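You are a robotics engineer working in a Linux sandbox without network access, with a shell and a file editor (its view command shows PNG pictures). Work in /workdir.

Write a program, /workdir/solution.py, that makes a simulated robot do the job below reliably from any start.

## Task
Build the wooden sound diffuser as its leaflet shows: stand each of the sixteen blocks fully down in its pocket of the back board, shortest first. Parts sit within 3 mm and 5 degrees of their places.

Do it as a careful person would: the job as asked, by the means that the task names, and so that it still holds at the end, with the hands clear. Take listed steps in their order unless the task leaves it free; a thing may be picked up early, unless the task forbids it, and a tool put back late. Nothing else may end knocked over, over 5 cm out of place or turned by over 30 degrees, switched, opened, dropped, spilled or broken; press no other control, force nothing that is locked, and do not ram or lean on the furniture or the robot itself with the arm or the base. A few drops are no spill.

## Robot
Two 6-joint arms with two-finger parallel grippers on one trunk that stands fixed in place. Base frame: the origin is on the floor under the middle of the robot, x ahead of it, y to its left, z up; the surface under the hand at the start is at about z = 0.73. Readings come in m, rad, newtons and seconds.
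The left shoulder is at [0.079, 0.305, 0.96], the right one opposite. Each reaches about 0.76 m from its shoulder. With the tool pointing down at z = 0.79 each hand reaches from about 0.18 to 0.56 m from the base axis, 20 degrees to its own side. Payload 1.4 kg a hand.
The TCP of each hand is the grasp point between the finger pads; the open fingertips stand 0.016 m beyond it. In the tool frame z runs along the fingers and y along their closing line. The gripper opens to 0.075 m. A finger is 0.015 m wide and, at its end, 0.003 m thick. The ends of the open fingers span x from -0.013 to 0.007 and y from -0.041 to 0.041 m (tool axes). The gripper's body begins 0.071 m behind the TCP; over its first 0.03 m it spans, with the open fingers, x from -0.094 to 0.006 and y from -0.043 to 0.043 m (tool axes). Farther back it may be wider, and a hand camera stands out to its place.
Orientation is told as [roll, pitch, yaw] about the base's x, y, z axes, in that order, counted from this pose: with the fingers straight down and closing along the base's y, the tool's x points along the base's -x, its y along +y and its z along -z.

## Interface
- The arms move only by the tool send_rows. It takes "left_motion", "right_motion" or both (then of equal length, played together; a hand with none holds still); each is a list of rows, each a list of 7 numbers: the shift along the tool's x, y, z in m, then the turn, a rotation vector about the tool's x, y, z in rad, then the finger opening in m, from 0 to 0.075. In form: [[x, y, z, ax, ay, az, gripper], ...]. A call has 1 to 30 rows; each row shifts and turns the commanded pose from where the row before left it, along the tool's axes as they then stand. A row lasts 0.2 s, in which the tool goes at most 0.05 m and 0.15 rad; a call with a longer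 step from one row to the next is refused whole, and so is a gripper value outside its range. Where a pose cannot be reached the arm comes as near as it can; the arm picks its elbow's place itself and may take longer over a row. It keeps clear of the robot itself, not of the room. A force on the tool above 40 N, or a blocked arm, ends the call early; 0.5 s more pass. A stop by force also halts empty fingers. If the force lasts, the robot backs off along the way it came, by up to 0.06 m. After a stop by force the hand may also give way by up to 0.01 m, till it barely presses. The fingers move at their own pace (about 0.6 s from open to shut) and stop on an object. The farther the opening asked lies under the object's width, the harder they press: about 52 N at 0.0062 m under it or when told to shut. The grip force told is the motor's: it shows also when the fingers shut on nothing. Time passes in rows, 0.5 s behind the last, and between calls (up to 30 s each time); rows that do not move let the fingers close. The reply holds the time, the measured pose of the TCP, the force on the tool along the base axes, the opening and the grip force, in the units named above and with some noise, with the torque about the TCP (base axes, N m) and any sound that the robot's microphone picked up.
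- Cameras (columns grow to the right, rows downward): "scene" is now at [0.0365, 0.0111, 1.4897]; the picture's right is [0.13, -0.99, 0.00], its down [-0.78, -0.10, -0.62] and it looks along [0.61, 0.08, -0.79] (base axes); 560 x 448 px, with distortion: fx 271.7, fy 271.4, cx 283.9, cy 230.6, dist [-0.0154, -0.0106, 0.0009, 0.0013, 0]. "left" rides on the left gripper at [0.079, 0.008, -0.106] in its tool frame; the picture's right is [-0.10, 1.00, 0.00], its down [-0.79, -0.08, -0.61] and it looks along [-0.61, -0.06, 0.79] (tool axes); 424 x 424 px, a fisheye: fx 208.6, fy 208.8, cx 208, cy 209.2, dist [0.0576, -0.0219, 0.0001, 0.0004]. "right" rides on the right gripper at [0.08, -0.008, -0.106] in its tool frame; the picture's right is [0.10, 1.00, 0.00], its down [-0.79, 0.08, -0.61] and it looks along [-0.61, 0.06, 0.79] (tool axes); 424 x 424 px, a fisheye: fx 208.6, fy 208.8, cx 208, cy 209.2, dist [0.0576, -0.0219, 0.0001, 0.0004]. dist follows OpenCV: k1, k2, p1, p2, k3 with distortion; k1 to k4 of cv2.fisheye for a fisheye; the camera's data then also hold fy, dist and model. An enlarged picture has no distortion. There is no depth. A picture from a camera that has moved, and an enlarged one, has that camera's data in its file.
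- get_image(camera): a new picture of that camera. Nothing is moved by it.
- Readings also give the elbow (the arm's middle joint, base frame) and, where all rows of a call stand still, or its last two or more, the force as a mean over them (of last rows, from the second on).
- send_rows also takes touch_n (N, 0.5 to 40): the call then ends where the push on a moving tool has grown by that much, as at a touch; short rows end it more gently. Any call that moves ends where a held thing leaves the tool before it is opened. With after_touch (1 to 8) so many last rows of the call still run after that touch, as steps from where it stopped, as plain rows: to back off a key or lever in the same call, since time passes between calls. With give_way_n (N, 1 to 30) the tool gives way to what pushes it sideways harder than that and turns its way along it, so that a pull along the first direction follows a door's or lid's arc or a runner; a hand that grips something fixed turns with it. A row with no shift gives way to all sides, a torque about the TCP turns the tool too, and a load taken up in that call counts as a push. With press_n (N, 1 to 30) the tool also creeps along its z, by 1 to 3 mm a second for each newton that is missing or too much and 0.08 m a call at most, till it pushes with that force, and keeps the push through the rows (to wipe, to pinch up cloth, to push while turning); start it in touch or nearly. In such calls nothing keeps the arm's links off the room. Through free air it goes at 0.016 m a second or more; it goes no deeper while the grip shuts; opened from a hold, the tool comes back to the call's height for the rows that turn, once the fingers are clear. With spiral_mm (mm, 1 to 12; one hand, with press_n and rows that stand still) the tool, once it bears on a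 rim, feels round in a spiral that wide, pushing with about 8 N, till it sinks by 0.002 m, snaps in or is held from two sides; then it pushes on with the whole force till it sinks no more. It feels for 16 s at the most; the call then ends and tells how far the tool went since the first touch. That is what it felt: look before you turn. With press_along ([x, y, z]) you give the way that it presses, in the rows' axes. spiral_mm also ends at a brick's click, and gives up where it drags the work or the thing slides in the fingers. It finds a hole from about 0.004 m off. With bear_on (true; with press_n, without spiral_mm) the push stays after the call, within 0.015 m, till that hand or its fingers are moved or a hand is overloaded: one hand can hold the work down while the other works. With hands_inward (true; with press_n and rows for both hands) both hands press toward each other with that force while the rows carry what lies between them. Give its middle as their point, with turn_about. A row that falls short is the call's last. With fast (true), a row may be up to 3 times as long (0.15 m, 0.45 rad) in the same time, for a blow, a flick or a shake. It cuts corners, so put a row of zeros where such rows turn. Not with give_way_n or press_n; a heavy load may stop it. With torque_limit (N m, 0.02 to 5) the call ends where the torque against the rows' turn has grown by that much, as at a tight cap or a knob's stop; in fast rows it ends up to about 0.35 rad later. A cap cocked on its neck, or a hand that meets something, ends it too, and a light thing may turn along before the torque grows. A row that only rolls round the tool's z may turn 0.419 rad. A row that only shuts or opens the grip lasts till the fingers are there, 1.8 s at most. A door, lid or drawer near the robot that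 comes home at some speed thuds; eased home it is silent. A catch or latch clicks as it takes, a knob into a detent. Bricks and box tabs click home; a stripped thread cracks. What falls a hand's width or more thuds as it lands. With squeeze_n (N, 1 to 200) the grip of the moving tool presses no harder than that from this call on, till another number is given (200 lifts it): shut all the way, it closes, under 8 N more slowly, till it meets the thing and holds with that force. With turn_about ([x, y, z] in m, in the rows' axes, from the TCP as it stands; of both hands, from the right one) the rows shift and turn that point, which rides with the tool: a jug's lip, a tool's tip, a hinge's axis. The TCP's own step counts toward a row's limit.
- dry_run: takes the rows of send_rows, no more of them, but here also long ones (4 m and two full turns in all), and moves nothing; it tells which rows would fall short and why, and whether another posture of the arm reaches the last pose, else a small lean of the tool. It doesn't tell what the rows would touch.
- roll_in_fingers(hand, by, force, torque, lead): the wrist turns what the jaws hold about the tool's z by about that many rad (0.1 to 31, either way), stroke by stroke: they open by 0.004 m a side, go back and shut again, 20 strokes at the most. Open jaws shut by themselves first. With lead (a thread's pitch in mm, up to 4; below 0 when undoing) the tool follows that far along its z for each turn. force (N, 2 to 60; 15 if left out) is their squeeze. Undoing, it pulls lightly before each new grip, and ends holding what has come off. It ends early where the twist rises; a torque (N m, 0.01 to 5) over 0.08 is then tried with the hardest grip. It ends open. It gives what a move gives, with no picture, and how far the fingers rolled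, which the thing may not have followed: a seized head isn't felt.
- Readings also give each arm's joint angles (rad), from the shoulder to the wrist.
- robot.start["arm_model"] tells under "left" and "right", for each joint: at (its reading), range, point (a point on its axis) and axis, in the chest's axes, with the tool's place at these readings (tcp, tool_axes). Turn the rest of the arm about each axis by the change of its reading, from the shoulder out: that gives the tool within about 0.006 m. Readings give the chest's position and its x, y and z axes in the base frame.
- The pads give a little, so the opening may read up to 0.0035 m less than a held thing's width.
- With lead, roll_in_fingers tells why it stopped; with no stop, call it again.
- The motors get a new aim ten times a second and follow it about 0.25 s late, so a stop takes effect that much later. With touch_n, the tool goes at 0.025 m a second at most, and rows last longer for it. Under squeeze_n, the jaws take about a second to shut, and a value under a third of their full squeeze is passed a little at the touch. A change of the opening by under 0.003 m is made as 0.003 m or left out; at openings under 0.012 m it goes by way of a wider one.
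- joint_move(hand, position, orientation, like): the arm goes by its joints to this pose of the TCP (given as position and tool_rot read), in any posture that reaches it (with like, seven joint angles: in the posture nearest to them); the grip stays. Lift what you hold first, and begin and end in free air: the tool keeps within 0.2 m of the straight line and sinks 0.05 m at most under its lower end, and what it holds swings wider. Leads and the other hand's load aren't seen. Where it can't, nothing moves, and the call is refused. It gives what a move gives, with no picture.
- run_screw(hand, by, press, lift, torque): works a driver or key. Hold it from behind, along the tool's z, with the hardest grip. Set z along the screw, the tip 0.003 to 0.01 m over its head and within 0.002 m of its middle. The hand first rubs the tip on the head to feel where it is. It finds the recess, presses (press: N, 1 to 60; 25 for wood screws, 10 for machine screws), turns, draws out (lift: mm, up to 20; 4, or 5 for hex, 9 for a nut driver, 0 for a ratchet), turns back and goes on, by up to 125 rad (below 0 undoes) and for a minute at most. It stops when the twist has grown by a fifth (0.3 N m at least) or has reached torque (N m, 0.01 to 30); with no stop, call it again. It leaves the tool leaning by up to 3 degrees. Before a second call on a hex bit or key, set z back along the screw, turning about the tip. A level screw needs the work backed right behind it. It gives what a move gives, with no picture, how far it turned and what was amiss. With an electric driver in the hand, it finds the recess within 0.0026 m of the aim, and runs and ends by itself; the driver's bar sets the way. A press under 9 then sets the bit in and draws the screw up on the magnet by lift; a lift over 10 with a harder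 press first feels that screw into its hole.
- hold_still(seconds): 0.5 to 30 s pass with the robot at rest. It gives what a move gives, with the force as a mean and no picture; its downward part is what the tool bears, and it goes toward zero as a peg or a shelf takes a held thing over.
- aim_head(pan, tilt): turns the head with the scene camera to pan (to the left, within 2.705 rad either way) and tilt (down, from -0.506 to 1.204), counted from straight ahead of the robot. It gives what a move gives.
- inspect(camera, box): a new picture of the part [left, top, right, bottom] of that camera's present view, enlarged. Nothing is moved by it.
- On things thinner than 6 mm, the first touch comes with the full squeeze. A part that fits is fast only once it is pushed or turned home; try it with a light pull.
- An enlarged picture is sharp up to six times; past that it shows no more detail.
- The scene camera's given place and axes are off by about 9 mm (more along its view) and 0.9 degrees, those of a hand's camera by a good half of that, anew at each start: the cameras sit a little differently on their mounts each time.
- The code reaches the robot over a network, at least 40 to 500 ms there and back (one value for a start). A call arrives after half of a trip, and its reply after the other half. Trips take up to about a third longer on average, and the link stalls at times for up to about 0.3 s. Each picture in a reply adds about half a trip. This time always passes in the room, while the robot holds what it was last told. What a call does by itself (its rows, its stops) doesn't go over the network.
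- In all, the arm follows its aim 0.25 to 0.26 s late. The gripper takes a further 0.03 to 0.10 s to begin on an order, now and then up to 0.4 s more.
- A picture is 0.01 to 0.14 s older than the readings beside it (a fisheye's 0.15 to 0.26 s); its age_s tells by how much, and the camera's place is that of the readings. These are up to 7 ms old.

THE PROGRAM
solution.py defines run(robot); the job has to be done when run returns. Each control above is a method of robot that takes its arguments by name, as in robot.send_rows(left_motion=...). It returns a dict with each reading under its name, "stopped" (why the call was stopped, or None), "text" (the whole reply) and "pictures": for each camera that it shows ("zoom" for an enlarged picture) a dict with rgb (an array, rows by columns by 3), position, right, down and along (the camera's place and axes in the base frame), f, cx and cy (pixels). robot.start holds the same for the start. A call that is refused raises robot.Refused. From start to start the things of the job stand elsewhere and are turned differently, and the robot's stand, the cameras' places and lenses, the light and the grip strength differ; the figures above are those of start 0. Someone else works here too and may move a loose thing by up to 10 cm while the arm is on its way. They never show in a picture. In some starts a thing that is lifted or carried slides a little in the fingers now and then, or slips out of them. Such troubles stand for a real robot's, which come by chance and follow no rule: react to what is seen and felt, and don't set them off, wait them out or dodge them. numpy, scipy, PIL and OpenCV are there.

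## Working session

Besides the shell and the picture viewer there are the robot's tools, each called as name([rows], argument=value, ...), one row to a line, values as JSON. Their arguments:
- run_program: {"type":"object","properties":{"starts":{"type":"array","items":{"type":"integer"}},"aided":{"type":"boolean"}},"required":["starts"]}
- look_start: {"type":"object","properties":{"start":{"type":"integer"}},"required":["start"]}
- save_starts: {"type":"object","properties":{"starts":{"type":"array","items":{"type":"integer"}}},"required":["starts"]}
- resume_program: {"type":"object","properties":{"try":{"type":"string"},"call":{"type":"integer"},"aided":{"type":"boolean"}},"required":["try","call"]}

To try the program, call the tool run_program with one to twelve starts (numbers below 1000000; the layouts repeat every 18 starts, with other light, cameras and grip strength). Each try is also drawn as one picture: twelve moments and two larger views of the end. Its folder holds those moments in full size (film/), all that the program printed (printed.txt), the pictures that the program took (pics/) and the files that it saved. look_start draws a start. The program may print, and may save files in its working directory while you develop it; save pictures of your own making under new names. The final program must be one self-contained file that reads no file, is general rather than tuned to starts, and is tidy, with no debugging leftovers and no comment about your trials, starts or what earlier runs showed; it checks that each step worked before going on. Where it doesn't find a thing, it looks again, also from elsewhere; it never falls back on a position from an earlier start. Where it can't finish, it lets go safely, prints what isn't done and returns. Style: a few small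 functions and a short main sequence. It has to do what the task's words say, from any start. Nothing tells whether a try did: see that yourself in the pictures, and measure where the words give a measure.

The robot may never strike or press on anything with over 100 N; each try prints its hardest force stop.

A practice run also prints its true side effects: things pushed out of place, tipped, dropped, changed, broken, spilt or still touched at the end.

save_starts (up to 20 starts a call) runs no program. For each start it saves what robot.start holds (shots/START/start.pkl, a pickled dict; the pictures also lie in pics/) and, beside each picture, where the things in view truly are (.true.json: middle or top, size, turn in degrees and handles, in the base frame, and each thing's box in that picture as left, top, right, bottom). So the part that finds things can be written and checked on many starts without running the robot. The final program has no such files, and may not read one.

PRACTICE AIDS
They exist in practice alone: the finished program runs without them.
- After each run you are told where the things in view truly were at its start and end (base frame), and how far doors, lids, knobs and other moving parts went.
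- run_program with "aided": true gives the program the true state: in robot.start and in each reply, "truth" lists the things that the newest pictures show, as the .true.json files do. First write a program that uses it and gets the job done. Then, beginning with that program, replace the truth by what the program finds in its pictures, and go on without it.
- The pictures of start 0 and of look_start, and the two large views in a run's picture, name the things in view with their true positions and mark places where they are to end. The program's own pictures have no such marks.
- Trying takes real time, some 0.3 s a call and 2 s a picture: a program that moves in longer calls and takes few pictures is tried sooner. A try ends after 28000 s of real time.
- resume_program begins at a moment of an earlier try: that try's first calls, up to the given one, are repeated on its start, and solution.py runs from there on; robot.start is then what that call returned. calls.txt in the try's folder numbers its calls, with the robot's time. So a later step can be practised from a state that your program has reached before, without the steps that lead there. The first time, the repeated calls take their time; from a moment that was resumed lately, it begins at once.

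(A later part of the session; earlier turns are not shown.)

```bash
cd /workdir; cat src/c_things.py src/d_world.py
```

```text
# ---------------------------------------------------------------- board and leaflet in pictures

WOOD = np.array((140, 115, 76))
SHEET = frame(turn=(0, -np.pi / 3, 0))
SHEET_HALF = np.array((0.15, 0.212, 0.002))
MAP_MIDDLE, MAP_PITCH = np.array((0.066, -0.126, 0)), 0.0206
INKS = np.array([(0, 0.1, 0.55), (0.5, 0.25, 0.1), (-0.6, -0.15, 0), (0.1, -0.2, -0.65)])


def tints(rgb):
    """How red, how yellow and how light each colour is."""
    r, g, b = np.moveaxis(np.log(rgb + 8), -1, 0)
    return r - g, g - b, (r + g + b) / 3


def balance(view, board):
    """The gains that give the board's border its usual colour."""
    border = apply(board, pieces(square(0, 0.096), 12).mean(1))
    return WOOD / np.median(view.colours(border[view.shows(border)]), axis=0)


def find_board(view, near, spread, yaws):
    """The board's pose in the picture, or None."""
    xs, ys = (np.arange(-spread, spread, 0.009) + middle for middle in near)
    slack = (0.01, 0.01, 0.02, 0.03, 0.03, 0.1)
    pose, score = view.locate(RIM_EDGES, placings(xs, ys, RIM, yaws), slack, 0.01, RIM_SIGNS)
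    return pose if score > 0.7 else None


def find_plate(view):
    """The pose in which the picture shows the robot's base frame, from the edge of its dark plate."""
    edge = pieces(np.array([[(PLATE_EDGE, side, PLATE_TOP) for side in (-0.22, 0.22)]]), 44)
    poses = frame(np.outer(np.arange(-0.036, 0.036, 0.001), (1, 0, 0)))
    light = tints(view.colours(apply(poses, edge.mean(1))))[2].mean(1)
    rise = light[4:] - light[:-4]
    return view.fit(edge, poses[4 + (rise > 0.4 * rise.max()).argmax()], (0.01, *[1e-5] * 4, 0.03), 0.007)[0]


def find_leaflet(view, board):
    """The leaflet that leans behind the board, as a thin box, or None."""
    rim = square((1, 0, 0), 1) * SHEET_HALF
    cells = [square(MAP_MIDDLE + centre * MAP_PITCH / PITCH, MAP_PITCH / 2) for centre in POCKETS]
    edges = apply(SHEET, np.concatenate([pieces(rim, 16), *cells]))
    poses = placings(board[0, 3] + np.arange(0.12, 0.36, 0.008), board[1, 3] + np.arange(-0.2, 0.2, 0.008),
                     TABLE, np.arange(-0.3, 0.3, 0.04))
    pose, score = view.locate(edges, poses, (0.01, 0.01, 0.005, 1e-5, 0.01, 0.15), 0.008)
    return Box(pose @ SHEET @ frame((SHEET_HALF[0], 0, 0)), SHEET_HALF) if score > 0.5 else None


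def read_map(view, leaflet, boxes):
    """The kind of block for each pocket, as the leaflet's view from above shows it, or None."""
    spots = POCKETS[:, None] * MAP_PITCH / PITCH + grid(*[np.linspace(-0.006, 0.006, 4)] * 2, [0])
    spots = apply(leaflet.pose, spots + MAP_MIDDLE - (SHEET_HALF[0], 0, 0))
    shown = view.shows(spots, grown(boxes, 0.002))
    seen = shown.any(1)
    if seen.sum() < 15:
        return None
    cells = (np.array(tints(view.colours(spots))) * shown).sum(2).T / np.maximum(shown.sum(1), 1)[:, None]
    cost = norm((cells - cells[seen].mean(0))[:, None] - INKS, axis=2) * seen[:, None]
    kinds = linear_sum_assignment(cost.repeat(4, axis=1))[1] // 4
    return list(kinds) if (cost[range(16), kinds] <= cost.min(1)).all() else None


# ---------------------------------------------------------------- blocks in pictures

Block = namedtuple("Block", "pose half kind")
Sighting = namedtuple("Sighting", "block score shown edges")
DOUBTFUL, LIKELY, SURE = 0.42, 0.67, 0.8  # scores of a sighting
BLOCK_PIECES, BLOCK_SIDES = pieces(CUBE_EDGES, 4), np.repeat(CUBE_EDGES.mean(1), 4, axis=0)
BLOCK_SKIN = np.concatenate([np.roll(grid((-1, 1), (-0.6, 0, 0.6), (-0.6, 0, 0.6)), i, 1) for i in range(3)])
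BLOCK_SHELL = np.array([point for point in grid(*[np.linspace(-1, 1, 7)] * 3) if abs(point).max() == 1])
UPRIGHT = yawed(np.radians(np.arange(0, 90, 10)))
LYING = yawed(np.radians(np.arange(0, 180, 10))) @ frame(turn=(np.pi / 2, 0, 0))
TUMBLED = np.concatenate([yawed(yaw) @ frame(turn=(tilt, 0, 0)) @ yawed(np.arange(7) * np.pi / 14)
                          for tilt in np.linspace(0, np.pi / 2, 8)
                          for yaw in np.linspace(0, 2 * np.pi, int(28 * np.sin(tilt)) + 1, endpoint=False)])


def make_block(kind, pose):
    return Block(pose, np.array((WIDTH, WIDTH, HEIGHTS[kind])) / 2, kind)


def on_table(block):
    """The block laid flat on the table, on the face that is lowest now."""
    up = block.pose[:3, :3] @ np.eye(3)[abs(block.pose[2, :3]).argmax()]
    pose = frame(turn=Rotation.align_vectors([(0, 0, np.sign(up[2]))], [up])[0].as_rotvec()) @ block.pose
    pose[:3, 3] = *block.pose[:2, 3], TABLE + abs(pose[2, :3]) @ block.half
    return block._replace(pose=pose)


def apart(block, other):
    """How far the corners of a block are from those of another."""
    return norm(apply(other.pose - block.pose, CORNERS * block.half), axis=1).max()


def is_flat(block, within=0.001):
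    return apart(block, on_table(block)) < within


def coloured(rgb, kind):
    red, yellow, light = tints(rgb)
    return [(abs(red - 0.14) < 0.2) & (abs(yellow - 0.34) < 0.3) & (light > 3.4),
            (red > 0.3) & (yellow > 0.25) & (yellow + 0.7 * light > 3.3),
            red < -0.1,
            (red > 0.55 * yellow) & (yellow < 0.65) & (light < 4.7)][kind]


def outline(view, block, boxes):
    """The pieces of a block's chamfered edges that should be in view."""
    beyond = (BLOCK_SIDES * apply(inv(block.pose), view.pose[:3, 3]) - block.half) * abs(BLOCK_SIDES)
    faces = beyond > 0
    insets = np.where(faces.sum(1, keepdims=True) == 2, 0.5, faces == (beyond.sum(1, keepdims=True) > -CHAMFER))
    edges = (BLOCK_PIECES * block.half - CHAMFER * (insets * BLOCK_SIDES)[:, None])[faces.any(1)]
    return edges[view.shows(apply(block.pose, edges), boxes).all(1)]


def refit(view, block, boxes, slack=None):
    """The block as the picture shows it, how well it agrees and how much of it is in view. A flat one stays flat."""
    flat, up = is_flat(block), abs(block.pose[2, :3]) > 0.9
    if slack is None:
        slack = np.r_[0.005 * ~up, 0.15 * up] + 1e-5 if flat else np.repeat((0.005, 0.1), 3)
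    for span in (0.005, 0.002):
        pose, agree = view.fit(outline(view, block, boxes), block.pose, slack, span)
        block = block._replace(pose=pose)
    top = apply(pose, BLOCK_SKIN[np.trunc(BLOCK_SKIN) @ pose[2, :3] > 0.57] * block.half)
    shown = view.shows(top, boxes)
    colour = coloured(view.colours(top[shown]), block.kind).sum() / max(shown.sum(), 1)
    edges = agree.sum() / (len(agree) + 3)
    score = edges * np.clip(colour / 0.75, 0.65, 1)  # glare can wash the colour out
    return Sighting(on_table(block) if flat else block, score, min(len(agree) / 32, shown.mean()), edges)


def score_of(sighting):
    return sighting.score


def refit_widely(view, block, boxes):
    """The same for a block that may be a finger's width from where it was thought to be."""
    steps = np.linspace(-0.012, 0.012, 9)
    stances = yawed(np.linspace(-0.2, 0.2, 5)) @ frame(-block.pose[:3, 3]) @ block.pose
    poses = ranked(view, block.kind, block.pose[:3, 3] + grid(steps, steps, [0]), stances, [], 0.002)
    return max((refit(view, block._replace(pose=pose), boxes) for pose in poses[:6]), key=score_of)


def ranked(view, kind, spots, stances, boxes, blur):
    """All poses of a block at these spots, the likeliest first."""
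    poses, half = (frame(spots)[:, None] @ stances).reshape(-1, 4, 4), make_block(kind, None).half
    if not len(poses):
        return poses
    eyes = ((view.pose[:3, 3] - poses[:, None, :3, 3]) @ poses[:, :3, :3])
    facing = (CUBE_EDGES.mean(1) * eyes > half).any(-1).repeat(2, axis=1)
    return poses[np.argsort(-view.scan(pieces(CUBE_EDGES, 2) * half, poses, blur, facing, boxes))]


def convincing(sighting, boxes, overlap):
    body = apply(sighting.block.pose, BLOCK_SHELL * (sighting.block.half - overlap))
    return sighting.score > LIKELY and sighting.shown > 0.55 and not any(inside(body, box).any() for box in boxes)


def search_flat(view, kind, stances, area, boxes):
    """What looks like blocks of a kind that rest flat on the table, the best first."""
    rise = abs(stances[0, 2, :3]) @ make_block(kind, None).half
    spots = grid(np.arange(*area[0], 0.003), np.arange(*area[1], 0.003), [TABLE + rise])
    probes = spots[:, None] + grid((-0.01, 0.01), (-0.01, 0.01), [rise])
    right = coloured(view.colours(probes), kind)
    spots, probes, right = (array[right.any(1)] for array in (spots, probes, right))
    shown = view.shows(probes, boxes)
    keep = (right & shown).any(1) & (right | ~shown).all(1)
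    for box in grown(boxes, 0.012):
        keep &= ~inside(spots - (0, 0, rise - 0.014), box)
    poses, found = ranked(view, kind, spots[keep], stances, boxes, 0.0015), []
    for _ in range(14):
        if len(poses):
            others = boxes + [sighting.block for sighting in found]
            sighting = refit(view, make_block(kind, poses[0]), others)
            good = convincing(sighting, others, 0.002)
            found += [sighting] * bool(good)
            poses = poses[norm(poses[:, :2, 3] - poses[0, :2, 3], axis=1) > (0.03 if good else 0.008)]
    return sorted(found, key=score_of, reverse=True)


def settle(view, block, boxes, relief):
    """Slides a tumbled block along the line of sight till it rests on something, and fits it there."""
    ray = block.pose[:3, 3] - view.pose[:3, 3]
    poses = frame(np.outer(np.linspace(0.06, -0.06, 61), ray)) @ block.pose
    sunk = shortfall(apply(poses, BLOCK_SHELL * (block.half - 0.002)), relief)
    block = block._replace(pose=poses[np.maximum(sunk, -0.002).argmin()])
    free = refit(view, block, boxes, np.repeat((0.001, 0.1), 3))
    flat = refit(view, on_table(free.block), boxes)
    return flat if is_flat(free.block, 0.008) and flat.score > free.score - 0.1 else free


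def search_tumbled(view, kind, spot, boxes, relief):
    """The best fits of a block in any pose near a spot."""
    steps = np.linspace(-0.018, 0.018, 9)
    spots = spot + grid(steps, steps, [0]) @ view.pose[:3, :3].T
    poses = ranked(view, kind, spots[coloured(view.colours(spots), kind)], TUMBLED, [], 0.002)
    fits = sorted((refit(view, make_block(kind, pose), boxes) for pose in poses[:30]), key=score_of)
    return [settle(view, fit.block, boxes, relief) for fit in fits[-4:]]


def suspects(view, kind, area, boxes, relief, weight):
    """Spots at which a kind's colour shows and no known thing does, the strongest first."""
    sign, scale = view.blank(np.float32(coloured(view.rgb, kind)), boxes) * weight, view.scale((0.42, 0, TABLE))
    spots = grid(np.arange(*area[0], 0.004), np.arange(*area[1], 0.004), [0.02])
    spots[:, 2] += cv2.blur(relief, (15, 15))[cell_of(spots)]
    strength = view.sample(cv2.GaussianBlur(sign, (0, 0), 0.014 * scale), view.pixels(spots))
    strength *= view.shows(spots, [ROBOT_PLATE])
    for _ in range(8):
        if strength.max() > 0.12:
            spot = spots[strength.argmax()]
            strength[norm(view.pixels(spots) - view.pixels(spot), axis=1) < 0.03 * view.scale(spot)] = 0
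            yield spot


# ---------------------------------------------------------------- what is known of the table

MARGINS = np.array((0.002, 0.004, 0.006, 0.008, 0.012, 0.016))
FITTINGS = [Box(frame((x, y, TABLE - RIM)), np.array((0.022, 0.022, 0.01)))
            for x, y in grid((-0.113, 0.095), (-0.095, 0.095))]
FITTINGS.append(Box(frame((-0.112, 0, TABLE - RIM)), np.array((0.01, BOARD_HALF, 0.016))))
SEATED_SLACK = (0.001, 0.001, 0.002, 0.01, 0.01, 0.02)


def hull(spots):
    """A map of the cells that lie between these spots."""
    return cv2.fillConvexPoly(np.zeros(MAP_SHAPE, np.uint8), cv2.convexHull(np.c_[cell_of(np.array(spots))[::-1]]), 1)


def clutter_heights(view, world):
    """A height map of the strange things around the kit, from how far their shapes reach up in the picture."""
    red, yellow, light = (tint - usual for tint, usual in zip(tints(view.rgb), tints(WOOD)))
    odd = ((yellow < -0.17 - 0.25 * np.maximum(light, 0)) | (red - 0.55 * yellow > 0.25)).astype(np.uint8)
    scale = view.scale(world.board[:3, 3])
    odd = cv2.morphologyEx(odd, cv2.MORPH_CLOSE, disc(0.004 * scale))
    small = view.blank(cv2.morphologyEx(odd, cv2.MORPH_TOPHAT, disc(0.035 * scale)), grown(world.boxes(), 0.004))
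    small = cv2.dilate(cv2.erode(small, disc(0.004 * scale)), disc(0.007 * scale))
    cells = grid(*(MAP_CORNER[i] + CELL * np.arange(MAP_SHAPE[i]) for i in range(2)), [TABLE])
    heights, gaps = np.zeros(len(cells), np.float32), np.zeros(len(cells))
    for rise in np.arange(0, 0.14, 0.005):
        pixels = view.pixels(cells + (0, 0, rise))
        filled = (view.sample(small, pixels) > 0) | (view.sample(odd, pixels) * heights > 0.03)
        gaps += 0.005 * ~filled
        heights[filled & (gaps < 0.036)] = rise
    kit = hull([block.pose[:2, 3] for block in world.loose] + [world.board[:2, 3], (0.1, -0.3), (0.1, 0.3)])
    return TABLE + heights.reshape(MAP_SHAPE) * (cv2.dilate(kit, disc(0.035 / CELL)) == 0)


class World:
    """The board, the leaflet and the blocks, in a frame in which the board lies level."""

    def __init__(self, board, leaflet):
        self.board, self.leaflet = board, leaflet
        self.slab = Box(board @ frame((0, 0, -0.0145)), np.array((BOARD_HALF, BOARD_HALF, 0.014)))
        self.loose, self.lost, self.seated, self.trusted, self.pattern = [], [], {}, set(), None
        self.area = board[:2, 3, None] + (-0.4, 0.4)  # where blocks are sought
        self.field, self.sought = None, None  # where blocks may be set down; what was last sought in vain
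        self.before, self.earlier = None, []  # the head's last picture with all blocks accounted for, and these
        self.wide, self.change = None, None  # the head's newest picture, and where it differs from that one
        self.counted = False  # whether all blocks were accounted for once
        self.ground = stamp(np.full(MAP_SHAPE, TABLE, np.float32),
                            [self.slab, leaflet] + [Box(board @ box.pose, box.half) for box in FITTINGS])
        self.ground[cell_of(apply(board, POCKETS[:, None] + grid(*[np.linspace(-0.02, 0.02, 31)] * 2, [0])))] \
            = RIM - POCKET_DEPTH

    def blocks(self, but=None):
        return [block for block in [*self.seated.values(), *self.loose] if block is not but]

    def boxes(self, but=None):
        return [self.slab, self.leaflet, ROBOT_PLATE] + self.blocks(but)

    def point(self, offset):
        return self.board[:3, 3] + offset

    def forget(self, block):
        self.loose = [other for other in self.loose if other is not block]

    def lose(self, block):
        dbg("LOST", NAMES[block.kind], block.pose[:3, 3])  #DBG
        self.forget(block)
        self.lost.append(block)

    def mistrust(self):
        """Has the blocks that are due sought anew, whether the picture has changed or not."""
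        for block in [block for block in self.loose if block.kind == self.due()]:
            self.lose(block)
        self.counted, self.sought = False, None

    def compare(self, wide):
        self.before = self.before or wide
        self.wide, self.change = wide, wide.change(self.before)

    def changed(self, block):
        """Whether the head's picture has changed at a block's place, or can't tell."""
        skin = apply(block.pose, BLOCK_SKIN * block.half)
        skin = skin[self.wide.shows(skin, self.boxes(block)[1:])]
        return len(skin) < 20 or self.wide.sample(self.change, self.wide.pixels(skin)).mean() > 0.2

    def believes(self, sighting):
        """A find counts where such a block stood or the picture has changed, unless three there have proved false."""
        def count_near(blocks):
            return sum(b.kind == block.kind and norm((b.pose - block.pose)[:3, 3]) < 0.02 for b in blocks)

        block = sighting.block
        return (convincing(sighting, self.blocks(), 0.004) and count_near(self.lost) < 3
                and (count_near(self.earlier) or self.changed(block) or is_flat(block) and not self.counted))

    def lacking(self):
        """How many blocks of each kind are not accounted for."""
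        return {kind: count for kind in (3, 2, 1, 0) if (count := 4 - sum(b.kind == kind for b in self.blocks())) > 0}

    def vacant(self, kind):
        return [pocket for pocket in range(16) if self.pattern[pocket] == kind and pocket not in self.seated]

    def due(self):
        return min(kind for kind in range(4) if self.vacant(kind))

    def seat(self, pocket):
        """The block that belongs in a pocket, as it stands there."""
        kind = self.pattern[pocket]
        return make_block(kind, self.board @ frame(POCKETS[pocket] + (0, 0, HEIGHTS[kind] / 2 - POCKET_DEPTH)))

    def relief(self, but=None):
        return stamp(self.ground.copy(), self.blocks(but))

    def terrain(self, but=None):
        """Height maps of all that stands on the table, widened by each of the margins."""
        relief = self.relief(but)
        return np.array([cv2.dilate(relief, disc(margin / CELL + 0.5)) for margin in MARGINS])

    def landmarks(self, view, hiding):
        """The known edges that should be in view, and their signs."""
        rims = apply(self.board, RIM_EDGES)
        shown = view.shows(rims, self.boxes()[1:] + hiding).all(1)
        edges = np.concatenate([rims[shown]] + [apply(block.pose, outline(view, block, self.boxes(block) + hiding))
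                                                for block in self.blocks()])
        return edges, np.r_[RIM_SIGNS[shown], np.zeros(len(edges) - shown.sum())]

    def refind(self, view, block, hiding):
        """A loose block as a picture shows it."""
        boxes = self.boxes(block) + hiding
        again = refit(view, block, boxes)
        if again.score < LIKELY and (wider := refit_widely(view, block, boxes)).score > LIKELY:
            again = wider
        return again if is_flat(block) else settle(view, again.block, boxes, self.relief(block))

    def follow(self, view, blocks, hiding, within=0):
        """Fits those of these blocks anew that are in view and off by so much. Gives the ones that seem to be gone."""
        gone = []
        for block in [block for block in blocks if len(outline(view, block, self.boxes(block) + hiding)) >= 18]:
            again = self.refind(view, block, hiding)
            if again.shown > 0.55 and again.score < DOUBTFUL:
                dbg("doubt", NAMES[block.kind], block.pose[:3, 3], "%.2f %.2f" % again[1:3])  #DBG
                gone.append(block)
            elif again.shown > 0.55 and apart(again.block, block) > within:
                self.forget(block)
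                self.loose.append(again.block)
        return gone

    def verdict(self, view, pocket, hiding):
        """1 if the picture shows the right block fully down in a pocket, -1 if it shows that it isn't, else 0."""
        seat = self.seated[pocket]
        seen = refit(view, seat, self.boxes(seat) + hiding, SEATED_SLACK)
        tops = [apply(block.pose, block.half * (0, 0, 1)) for block in (seat, seen.block)]
        shift = norm(view.pixels(tops[0]) - view.pixels(tops[1])) / view.scale(tops[0])
        _LAST.setdefault("review", []).append("%d:%.2f/%.2f/%.1f" % (pocket, seen.edges, seen.shown, shift * 1e3))  #DBG
        least, most = (0.4, 0.0045) if pocket in self.trusted else (0.55, 0.003)
        if seen.shown < 0.4:
            return 0
        return 1 if seen.edges > 0.65 and shift < 0.0025 else -1 if seen.edges < least or shift > most else 0

    def suspects(self, view, kind, area, hiding):
        weight = self.change if view is self.wide else 1
        return suspects(view, kind, area, self.boxes()[1:] + hiding, self.relief(), weight)

    def admit(self, block):
        """Takes in a block that was found, as loose unless it stands in a pocket of its kind."""
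        dbg("FOUND", NAMES[block.kind], block.pose[:3, 3], block.pose[2, :3])  #DBG
        for pocket in self.vacant(block.kind):
            if norm((block.pose - self.seat(pocket).pose)[:3, 3]) < 0.004 and abs(block.pose[2, 2]) > 0.999:
                self.seated[pocket] = self.seat(pocket)
                return
        self.loose.append(block)
```

```bash
cd /workdir; cat src/e_arm.py src/f_plan.py
```

```text
# ---------------------------------------------------------------- the arms

LINKS = np.array([(0, 0, 0), (0.02, 0, 0), (0, 0, 0.264), (0.245, 0, 0.06), (0, 0, -0.074), (0, 0, 0)])
AXES = np.eye(3)[[2, 1, 1, 1, 0, 2]]
TOOL = frame((-0.044, 0, -0.1663)) @ DOWN
LIMITS = np.array([(-1.7, -1.53, -0.95, -3.1, -1.53, -2.05), (1.7, 2.05, 1.48, -0.035, 1.53, 2.05)])
FRICTION = np.array((0.008, 0.017, 0.014, 0.010, 0.009, 0.010))
WRIST_LEAD = np.array((0, 0, 0, 0.55, 0.55, 0.55))
APPROACH, SHOULDER = np.array((0, 0, 0, -1, 1, 1)), np.eye(6)[1]
FINGER = np.array([(0.016, -0.009, 0.003), (0.002, -0.018, 0.005), (-0.016, -0.033, 0.010),
                   (-0.030, -0.053, 0.018), (-0.045, -0.080, 0.032), (-0.070, -0.097, 0.036)])  # z, back, thickness
FINGER_LINES = np.array([[(6, 0, 15.5), (-4.5, 0, 15.5)], [(-4.5, 0, 15.5), (-16, 0, 3.5)],
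                         [(-16, 0, 3.5), (-23, 0, -6)], [(7, 6.3, -7), (7, 2.6, 13.5)],
                         [(7, 11, -21), (7, 6.3, -7)]]) / 1000
PALM = Box(frame((-0.044, 0, -0.085)), np.array((0.052, 0.045, 0.025)))


def pointing(point, yaw, lean):
    """A tool pose that points down, leaning forward by so many degrees."""
    return frame(point, (0, 0, np.radians(yaw))) @ frame(turn=(0, -np.radians(lean), 0)) @ DOWN


@functools.lru_cache(64)
def hand_points(gap):
    """Points all over the fingers, the palm and the camera, in the tool's frame."""
    z = np.r_[np.arange(0.016, -0.03, -0.005), np.arange(-0.034, -0.071, -0.009)]
    back, thick = (np.interp(-z, -FINGER[:, 0], FINGER[:, i]) for i in (1, 2))
    fingers = [np.c_[0.0075 + share * (back - 0.0075), side * (gap / 2 + face * thick), z]
               for side, face, share in grid((-1, 1), (0, 1), np.linspace(0, 1, 5))]
    palm = apply(PALM.pose, grid(np.linspace(-1, 1, 6), np.linspace(-1, 1, 5), (-1, 1)) * PALM.half)
    camera = grid(np.linspace(0.072, 0.106, 3), np.linspace(-0.024, 0.024, 4), (-0.109, -0.141))
    stalk = grid((0.02, 0.037, 0.055), (-0.015, 0.015), [-0.12])
    return np.concatenate([*fingers, palm, camera, stalk])


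def hand_boxes(pose, gap):
    """Boxes that hold the fingers and the palm: what hides the table from the hand's camera."""
    boxes = [Box(frame(((back + 0.008) / 2, side * (gap + thick) / 2, (front + z) / 2)),
                 np.array((0.008 - back, thick + 0.001, front - z)) / 2)
             for (front, _, _), (z, back, thick) in zip(FINGER, FINGER[1:]) for side in (-1, 1)]
    return [Box(pose @ box.pose, box.half) for box in boxes + [PALM]]


class Arm(Camera):
    """One arm. Its joints' offsets are learnt from pictures and their friction from readings."""

    def __init__(self, robot, name):
        super().__init__(robot, name)
        self.side = 1 if name == "left" else -1
        self.root = np.array((0.06, 0.3 * self.side, 0.96))
        self.home = pointing((0.27, 0.45, 1.0), 20, 0) if name == "left" else pointing((0.25, -0.52, 1.0), -30, 0)
        self.errors, self.doubt = np.zeros(9), np.diag(np.r_[[0.025] * 6, [0.015] * 3] ** 2)
        self.bias, self.friction = np.zeros(6), FRICTION
        self.read(robot.start)
        self.aims, self.adrift, self.opening, self.held = self.angles, False, 0.075, None
        self.mount = inv(self.pose) @ View(self.lens).pose
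        self.failures = []  # tool poses at which something went wrong

    def forward(self, angles):
        pose = frame(self.root)
        for i in range(6):
            pose = pose @ frame(LINKS[i], np.multiply.outer(angles[..., i], AXES[i]))
        return pose @ TOOL

    def inverse(self, poses, least_elbow=-np.pi):
        wrist = poses @ inv(TOOL)
        x, y, z = np.moveaxis(wrist[..., :3, 3] - self.root, -1, 0)
        swing = np.arctan2(y, x)
        turn = yawed(-swing) @ wrist
        pitch = np.arctan2(turn[..., 0, 2], turn[..., 2, 2])
        out, up = np.hypot(x, y) - 0.02 + 0.074 * np.sin(pitch), z + 0.074 * np.cos(pitch)
        upper, fore = norm(LINKS[2]), norm(LINKS[3])
        kink = np.arctan2(LINKS[3, 0], LINKS[3, 2])
        bend = np.arccos(np.clip((out ** 2 + up ** 2 - upper ** 2 - fore ** 2) / (2 * upper * fore), -1, 1))
        bend = np.maximum(bend, least_elbow + kink)
        shoulder = np.arctan2(out, up) - np.arctan2(fore * np.sin(bend), upper + fore * np.cos(bend))
        elbow = bend - kink
        return np.stack([swing, shoulder, elbow, pitch - shoulder - elbow,
                         -np.arcsin(turn[..., 1, 2].clip(-1, 1)), np.arctan2(turn[..., 1, 0], turn[..., 1, 1])], -1)

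    def pose_at(self, angles):
        """Where the tool truly is at these readings."""
        return frame(self.errors[6:]) @ self.forward(angles + self.errors[:6])

    def angles_for(self, poses, least_elbow=-np.pi):
        return self.inverse(frame(-self.errors[6:]) @ poses, least_elbow + self.errors[2]) - self.errors[:6]

    @property
    def pose(self):
        return self.pose_at(self.angles)

    @property
    def eye(self):
        return self.pose @ self.mount

    def rates(self, point):
        """How a point that rides with the tool shifts and turns as each joint turns."""
        moves = self.pose_at(self.angles + 1e-5 * np.eye(6)) @ inv(self.pose)
        return np.array([np.r_[apply(move, point) - point, twist(move)[3:]] for move in moves]).T / 1e-5

    def learn(self, pose):
        """Takes in where a picture has shown the tool to be."""
        self.doubt += np.diag(np.r_[[0.004] * 6, [0.0005] * 3] ** 2)
        for _ in range(2):
            rates = np.c_[self.rates(self.pose[:3, 3]), np.eye(6, 3)]
            miss = np.r_[(pose - self.pose)[:3, 3], twist(pose @ inv(self.pose))[3:]]
            noise = np.diag(np.repeat((1e-4, 5e-4), 3) ** 2)
            gain = self.doubt @ rates.T @ inv(rates @ self.doubt @ rates.T + noise)
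            self.errors += gain @ miss
        self.doubt -= gain @ rates @ self.doubt

    def read(self, reply):
        turn = Rotation.from_euler("xyz", reply[self.name + "_tool_rot"]).as_rotvec()
        self.angles = self.inverse(frame(reply[self.name + "_position"], turn) @ DOWN)
        self.gap, self.joints = reply[self.name + "_finger_gap"], reply[self.name + "_joint angles"]
        _T[0], self.reply = reply["time"], reply  #DBG

    def rows(self, aims):
        """Rows that take the commanded pose through these joint angles."""
        rows, start = [], self.forward(self.aims)
        for goal in self.forward(np.array(aims)):
            step = twist(inv(start) @ goal)
            for left in range(int(max(norm(step[:3]) / 0.049, norm(step[3:]) / 0.148)) + 1, 0, -1):
                step = twist(inv(start) @ goal) / left
                start = start @ frame(step[:3], step[3:])
                rows.append([*map(float, step), float(self.opening)])
        return rows

    def send(self, aims):
        rows, self.aims = self.rows(aims), aims[-1]
        dropped = spill(self, rows)  #DBG
        for first in range(0, len(rows), 30):
            reply = self.robot.send_rows(**{self.name + "_motion": rows[first:first + 30]})
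            self.read(reply)
            if "short" in reply["text"]: dbg("SHORT", [l for l in reply["text"].splitlines() if "short" in l][0][:200])  #DBG
            self.adrift |= "out of reach" in reply["text"]
            if reply["stopped"]:
                self.halt(reply["stopped"])
        if dropped: raise Mishap("test drop")  #DBG

    def halt(self, reason):
        self.aims = self.angles + self.bias
        self.reset()
        raise Mishap(reason)

    def reset(self):
        """Makes the commanded pose known again: it shifts where a call ends early or falls short."""
        self.adrift, pose = False, self.forward(self.aims)
        turn = Rotation.from_matrix((pose @ DOWN)[:3, :3]).as_euler("xyz")
        before = self.pose  #DBG
        self.read(self.robot.joint_move(hand=self.name, position=pose[:3, 3].tolist(), orientation=turn.tolist(),
                                        like=[float(angle) for angle in self.joints]))
        dbg("RESET", deg(twist(inv(before) @ self.pose)).round(1))  #DBG

    def drive(self, path, rest):
        """Goes through joint angles, a row for each, leading each joint by what its friction holds it back."""
        moves = np.diff([self.angles, *path], axis=0)
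        senses = np.sign(moves) * (abs(moves) > 1e-4)
        aims = path + self.bias + self.friction * senses + WRIST_LEAD * np.r_[moves[1:], np.zeros((1, 6))]
        self.send([*aims] + [aims[-1]] * rest)
        if VERBOSE: dbg("drive", self.name, len(aims), "err mm", (self.pose - self.pose_at(path[-1]))[:3, 3] * 1e3, "mrad", (self.angles - path[-1]) * 1e3, "sense", senses[-1], "lag", (aims[-1] - self.angles) * 1e3)  #DBG
        return senses[-1], path[-1] - self.angles

    def follow(self, corners, speed, rest=2):
        """Goes through these joint angles at an even speed."""
        corners = np.array([self.angles, *corners])
        poses = self.forward(corners)
        steps = np.array([twist(step) for step in inv(poses[:-1]) @ poses[1:]])
        way = np.r_[0, np.cumsum(np.maximum(norm(steps[:, :3], axis=1), 0.3 * norm(steps[:, 3:], axis=1)) + 1e-9)]
        marks = np.r_[min(way[-1] / 9, 0.001), np.linspace(0, way[-1], int(way[-1] / (0.2 * speed)) + 2)[1:]]
        senses, miss = self.drive(np.array([np.interp(marks, way, joint) for joint in corners.T]).T, rest)
        if rest and abs(miss).max() > 0.04: dbg("MISS", miss)  #DBG
        if rest and abs(miss).max() > 0.12:
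            self.halt("the arm does not get where it was sent")
        if rest and abs(miss).max() < 0.025:
            lesson = 0.2 * miss.clip(-0.006, 0.006) * abs(senses)
            self.bias += lesson
            self.friction = np.clip(self.friction + senses * lesson, FRICTION / 2, FRICTION * 1.7)

    def holds(self):
        return bool(self.held) and WIDTH - 0.003 < self.gap < 2 * abs(self.held.pose[1, :3]) @ self.held.half + 0.002

    def reach(self, poses):
        return np.clip(self.angles_for(poses, LIMITS[0, 2] + 0.02), LIMITS[0] + 0.02, LIMITS[1] - 0.02)

    def slide(self, pose, speed, rest=2):
        """Goes to a pose along a straight line."""
        start, shares = self.pose, np.linspace(0, 1, 7)[1:, None]
        step = twist(inv(start) @ pose) * shares
        self.follow(self.reach(start @ frame(step[:, :3], step[:, 3:])), speed, rest)

    def trim(self, miss, within):
        """Clears a miss in x, y and yaw by the wrist alone. Joints stick, so each try backs off and comes again."""
        aims = self.angles + self.bias
        aims += (self.aims - aims) * (0.5, 1, 0.5, 0, 0, 0) + self.friction * APPROACH
        stroke = APPROACH * (2 * FRICTION + 0.013)
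        for attempt in range(8):
            error, point = miss()
            if VERBOSE: dbg("trim miss", error * 1e3)  #DBG
            if norm(error * (1, 1, 0.03)) < within * (1 + attempt / 5):
                break
            turns = np.linalg.solve(self.rates(point)[[0, 1, 5], 3:], error).clip(-0.06, 0.06)
            aims[3:] += turns * (1 if attempt < 2 else 0.7)
            self.send([aims + share * stroke for share in (-1, -1, -1, 0.45, -0.3, -0.3, -0.3)])
        dbg("trim", attempt, miss()[0] * 1e3)  #DBG
        if norm(miss()[0] * (1, 1, 0.03)) > 0.006:
            self.halt("the hand can't be lined up")

    def grip(self, opening):
        self.opening = opening
        self.drive([self.angles], 4)

    def boxes(self, held=True):
        """The hand and what it holds."""
        load = [Box(self.pose @ self.held.pose, self.held.half + 0.002)] if self.held and held else []
        return hand_boxes(self.pose, self.gap) + load


# ---------------------------------------------------------------- planning

Move = namedtuple("Move", "cost arm block grasp width goal pocket")
TURNS = frame(turn=Rotation.create_group("O").as_rotvec())
SAME_STANCE = TURNS[abs(TURNS[:, 2, 2]) > 0.9]
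LEANS = np.radians([-50, -45, -40, -35, -25, -15, -8, -2, 4, 10, 15, 20, 25, 30, 35, 40, 45, 50, 55])
FINGERS = hand_points(WIDTH)[:, 2] > -0.059
DIAGONAL, COMFORT = 0.055, 4.2


def grasps(block, width):
    """Tool poses at which the fingers hold a block from above, by two faces or two edges, and a cost for each."""
    poses, costs = [], []
    turns = TURNS if width == WIDTH else yawed(np.pi / 4) @ SAME_STANCE
    for turn in turns[(block.pose @ turns)[:, 2, 2] > 0.55]:
        half = abs(turn[:3, :3].T) @ block.half
        play = (width == WIDTH) * max(half[0] - 0.02, 0.009 * (block.pose[0, 3] < 0.21))
        depths = (0.014, 0.024) if abs(2 * half[1] - width) < 0.002 else ()
        for lean, depth, shift in grid(LEANS, depths, (-play, 0, play) if play > 0.001 else [0]):
            pad = half[2] - depth + 0.008 * (np.cos(lean) + abs(np.sin(lean)))
            poses.append(turn @ frame((shift, 0, pad), (0, -lean, 0)) @ DOWN @ frame((0, 0, -0.008)))
            costs.append(3 * (lean - 0.2) ** 2 + 0.004 / depth + 0.5 * (shift != 0) + 2 * (width != WIDTH))
    poses = np.reshape(poses, (-1, 4, 4))
    clear = ~inside(apply(poses, hand_points(width)[~FINGERS]), Box(np.eye(4), block.half + 0.008)).any(1)
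    return poses[clear], np.array(costs)[clear]


def spare(angles):
    """How far the joints are from their limits."""
    return np.minimum(angles - LIMITS[0], LIMITS[1] - angles).min(-1)


def body_shortfall(arm, angles):
    """How far the hand would have to move out to clear the robot's shoulder, and up to clear its plate."""
    as_read_and_true = np.array([arm.forward(angles), arm.pose_at(angles)])
    x, y, z = np.moveaxis(apply(as_read_and_true, hand_points(DIAGONAL)), -1, 0)
    out = np.interp(z, (0.92, 0.95), (0.035, 0.055)) - np.hypot(x - arm.root[0], y - arm.root[1])
    up = PLATE_TOP * (x < PLATE_EDGE + np.where(z > PLATE_UNDERSIDE, 0.004, -0.02)) - z
    return out[0].max(-1), up.max((0, -1))


def backed(poses, rise):
    """Where the hand comes down from: higher up in the plane of its fingers, and clear of the robot's plate."""
    way = np.multiply.outer(np.clip(18 * (0.22 - poses[..., 0, 3]), 0, 0.7), (1, 0, 0)) + (0, 0, 1)
    way -= (way * poses[..., :3, 1]).sum(-1, keepdims=True) * poses[..., :3, 1]
    return frame(rise * way / way[..., 2:]) @ poses


def room(poses, terrain, width, part=slice(None)):
    """The widest margin that the hand, or a part of it, keeps from everything with its fingers opened by as much."""
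    margins, free = np.zeros(len(poses)), np.arange(len(poses))
    for margin, heights in zip(MARGINS, terrain):
        hand = hand_points(min(width + 2 * margin, 0.075))[part]
        free = free[shortfall(apply(poses[free], hand), heights) < -0.002 - margin / 8]
        margins[free] = margin
    return margins


def blind(arm, poses):
    """Whether the robot's plate hides each pose's place from the hand's camera on the way down."""
    eyes, spots = (backed(poses, 0.035) @ arm.mount)[:, :3, 3], poses[:, :3, 3]
    share = np.clip((eyes[:, 2] - PLATE_TOP) / (eyes[:, 2] - spots[:, 2]), 0, 1)
    return eyes[:, 0] + share * (spots[:, 0] - eyes[:, 0]) < PLATE_EDGE + 0.005


def effort(arm, poses, terrain, width, rise=0.07):
    """A cost for coming down to each pose from so high; endless where the arm can't."""
    costs = np.full(len(poses), np.inf)
    able = np.nonzero(poses[:, 2, 2] < -0.5)[0]
    if len(able):
        angles = arm.angles_for(np.array([backed(poses[able], share * rise) for share in (0, 0.4, 1)]))
        slack = spare(angles).min(0)
        near = (slack > 0.04) & (poses[able, 0, 3] < 0.34)
        if near.any():
            slack[near] *= np.max(body_shortfall(arm, angles[:, near]), (0, 1)) < 0
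        able, slack = able[slack > 0.04], slack[slack > 0.04]
    if len(able):
        with np.errstate(divide="ignore"):
            costs[able] = (0.008 / room(poses[able], terrain, width)) ** 2 + 0.03 / slack + 6 * blind(arm, poses[able])
    for failure in arm.failures:
        costs += 1.5 * (norm((poses - failure)[:, :3] * (1, 1, 1, 15), axis=(1, 2)) < 0.4)
    return costs


def easiest(arm, block, holds, width, taking, goal, terrain):
    """The best of these holds for bringing a block to a goal, any way round."""
    ends = goal @ SAME_STANCE
    poses = (ends[:, None] @ holds).reshape(-1, 4, 4)
    costs = effort(arm, poses, terrain, width, max(0.07, 0.02 + HEIGHTS[block.kind])).reshape(len(ends), -1) + taking
    end, hold = np.unravel_index(costs.argmin(), costs.shape)
    return Move(costs.min(), arm, block, holds[hold], width, ends[end], None)


def moves(arms, world, block, goals, width=WIDTH):
    """For each goal the easiest way to bring the block there with one grip."""
    best = [Move(np.inf, None, block, None, width, goal, None) for goal in goals]
    terrain, (holds, base) = world.terrain(block), grasps(block, width)
    for arm in arms:
        taking = base + effort(arm, block.pose @ holds, terrain, width)
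        able = np.isfinite(taking)
        for i, goal in enumerate(goals if able.any() else ()):
            if taking.min() < best[i].cost:
                move = easiest(arm, block, holds[able], width, taking[able], goal, terrain)
                best[i] = move if move.cost < best[i].cost else best[i]
    return best


def placements(arms, world, blocks):
    """A move into a pocket for each of these blocks of one kind, with the pockets shared out for the best."""
    others = stamp(world.ground.copy(), [b for b in world.loose if all(b is not block for block in blocks)])
    pockets = [pocket for pocket in world.vacant(blocks[0].kind)
               if shortfall(apply(world.board, POCKETS[pocket] + BLOCK_SHELL * (0.021, 0.021, 0)), others) < 0.002]
    table = [moves(arms, world, block, [world.seat(pocket).pose for pocket in pockets]) for block in blocks]
    costs = np.array([[min(move.cost, 99) for move in row] for row in table])
    return [table[i][j]._replace(pocket=pockets[j]) for i, j in zip(*linear_sum_assignment(costs))]


def free_places(world, block, stances):
    """Poses in which a block could be set down on the table, at the most open spots."""
    empty = np.uint8(world.relief(block) < TABLE + 0.003)
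    clearance = CELL * cv2.distanceTransform(empty, cv2.DIST_L2, 5) * world.field
    rule_out(clearance, block.pose, 0.025)
    places = []
    while len(places) < 10 and clearance.max() > norm((stances[0, :2, :3] * block.half).sum(1)) + 0.006:
        spot = frame((*MAP_CORNER + CELL * np.array(np.unravel_index(clearance.argmax(), MAP_SHAPE)), 0))
        rule_out(clearance, spot, 0.05)
        places.append([on_table(block._replace(pose=spot @ stance)).pose for stance in stances])
    return places


def relays(arms, world, block, stances, width=WIDTH):
    """For each free spot the easiest way to set the block down there, the best first."""
    goals = [pose for place in free_places(world, block, stances) for pose in place]
    options = moves(arms, world, block, goals, width)
    spots = [options[first:first + len(stances)] for first in range(0, len(options), len(stances))]
    return sorted((move for move in (min(spot, key=cost_of) for spot in spots) if move.arm), key=cost_of)


def cost_of(move):
    return move.cost


def imagined(world, move):
    """The world as it would be after a block was set down."""
    after = copy.copy(world)
    after.forget(move.block)
    after.loose.append(move.block._replace(pose=move.goal))
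    return after


def set_aside(arms, world, block):
    """Ways to stand a block on a free spot, or else to lay it down where it can be stood up afterward."""
    options = relays(arms, world, block, UPRIGHT[::3])
    if not options or options[0].cost > COMFORT:
        options = sorted(options + relays(arms, world, block, UPRIGHT[::3], DIAGONAL), key=cost_of)
    if options:
        return options
    for move in relays(arms, world, block, LYING[::3]):
        after = imagined(world, move)
        upright = [on_table(block._replace(pose=frame(move.goal[:3, 3]) @ stance)).pose for stance in UPRIGHT[::3]]
        standing = min(map(cost_of, moves(arms, after, after.loose[-1], upright)))
        options.append(move._replace(cost=move.cost + min(standing, 20)))
    return sorted(options, key=cost_of)


def nearest_rest(arm, world):
    """The handiest way to set down the block that a hand holds, upright if possible."""
    block, terrain = arm.held._replace(pose=arm.pose @ arm.held.pose), world.terrain()
    places = free_places(world, block, UPRIGHT[::3]) + free_places(world, block, LYING[::3])
    move = min((easiest(arm, block, inv(arm.held.pose)[None], round(arm.gap, 3),
                        5 * norm((goal - block.pose)[:2, 3]) - 4 * abs(goal[2, 2]), goal, terrain)
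                for place in places for goal in place), key=cost_of, default=None)
    if move is None or move.cost == np.inf:
        raise Mishap("there is no free place for the block")
    return move


def in_the_way(arms, world, block):
    """What the best grip on a block costs, with the clearing of its way, and the loose blocks to be cleared."""
    bare, others = copy.copy(world), [other for other in world.loose if other is not block]
    bare.loose, best = [], (np.inf, [])
    maps = [stamp(np.zeros(MAP_SHAPE), grown([other], MARGINS[3])) for other in others]
    for width in (WIDTH, DIAGONAL):
        holds, costs = grasps(block, width)
        costs += np.min([effort(arm, block.pose @ holds, bare.terrain(), width) for arm in arms], axis=0)
        points = apply(block.pose @ holds, hand_points(width + 2 * MARGINS[3]))
        met = np.reshape([shortfall(points, heights) > 0 for heights in maps], (len(maps), len(holds)))
        costs += 2.5 * met.sum(0)
        if costs.min(initial=np.inf) < best[0]:
            best = costs.min(), list(itertools.compress(others, met[:, costs.argmin()]))
    return best


def detours(arms, world, due):
    """Ways to set a due block or one that is in the way down elsewhere, costed with what is left to do then."""
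    queue = list(due)
    for rank, block in enumerate(queue):
        options, is_due = set_aside(arms, world, block), rank < len(due)
        if is_due or not options or options[0].cost > COMFORT:
            queue += [other for other in in_the_way(arms, world, block)[1] if all(other is not b for b in queue)]
        for move in options if is_due else options[:4]:
            after = imagined(world, move)
            left = [other for other in after.loose if other.kind == due[0].kind]
            later = min(map(cost_of, placements(arms, after, left)), default=np.inf)
            if later > COMFORT:
                later = min(later, (12 if is_due else 3) + min(in_the_way(arms, after, other)[0] for other in left))
            yield move._replace(cost=move.cost + later)


def next_move(arms, world, patience):
    """Fallen blocks go back to the table, then the shortest go in, by a detour if need be. None if nothing can go."""
    for block in sorted((block for block in world.loose if not is_flat(block)), key=lambda block: -block.pose[2, 3]):
        for move in set_aside(arms, world, block):
            return move
    due = [block for block in world.loose if block.kind == world.due()]
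    options = [move for move in placements(arms, world, due) if move.arm] if due else []
    if not options or patience and min(map(cost_of, options)) > COMFORT:
        options += detours(arms, world, due)
    return min(options, key=cost_of, default=None)
```

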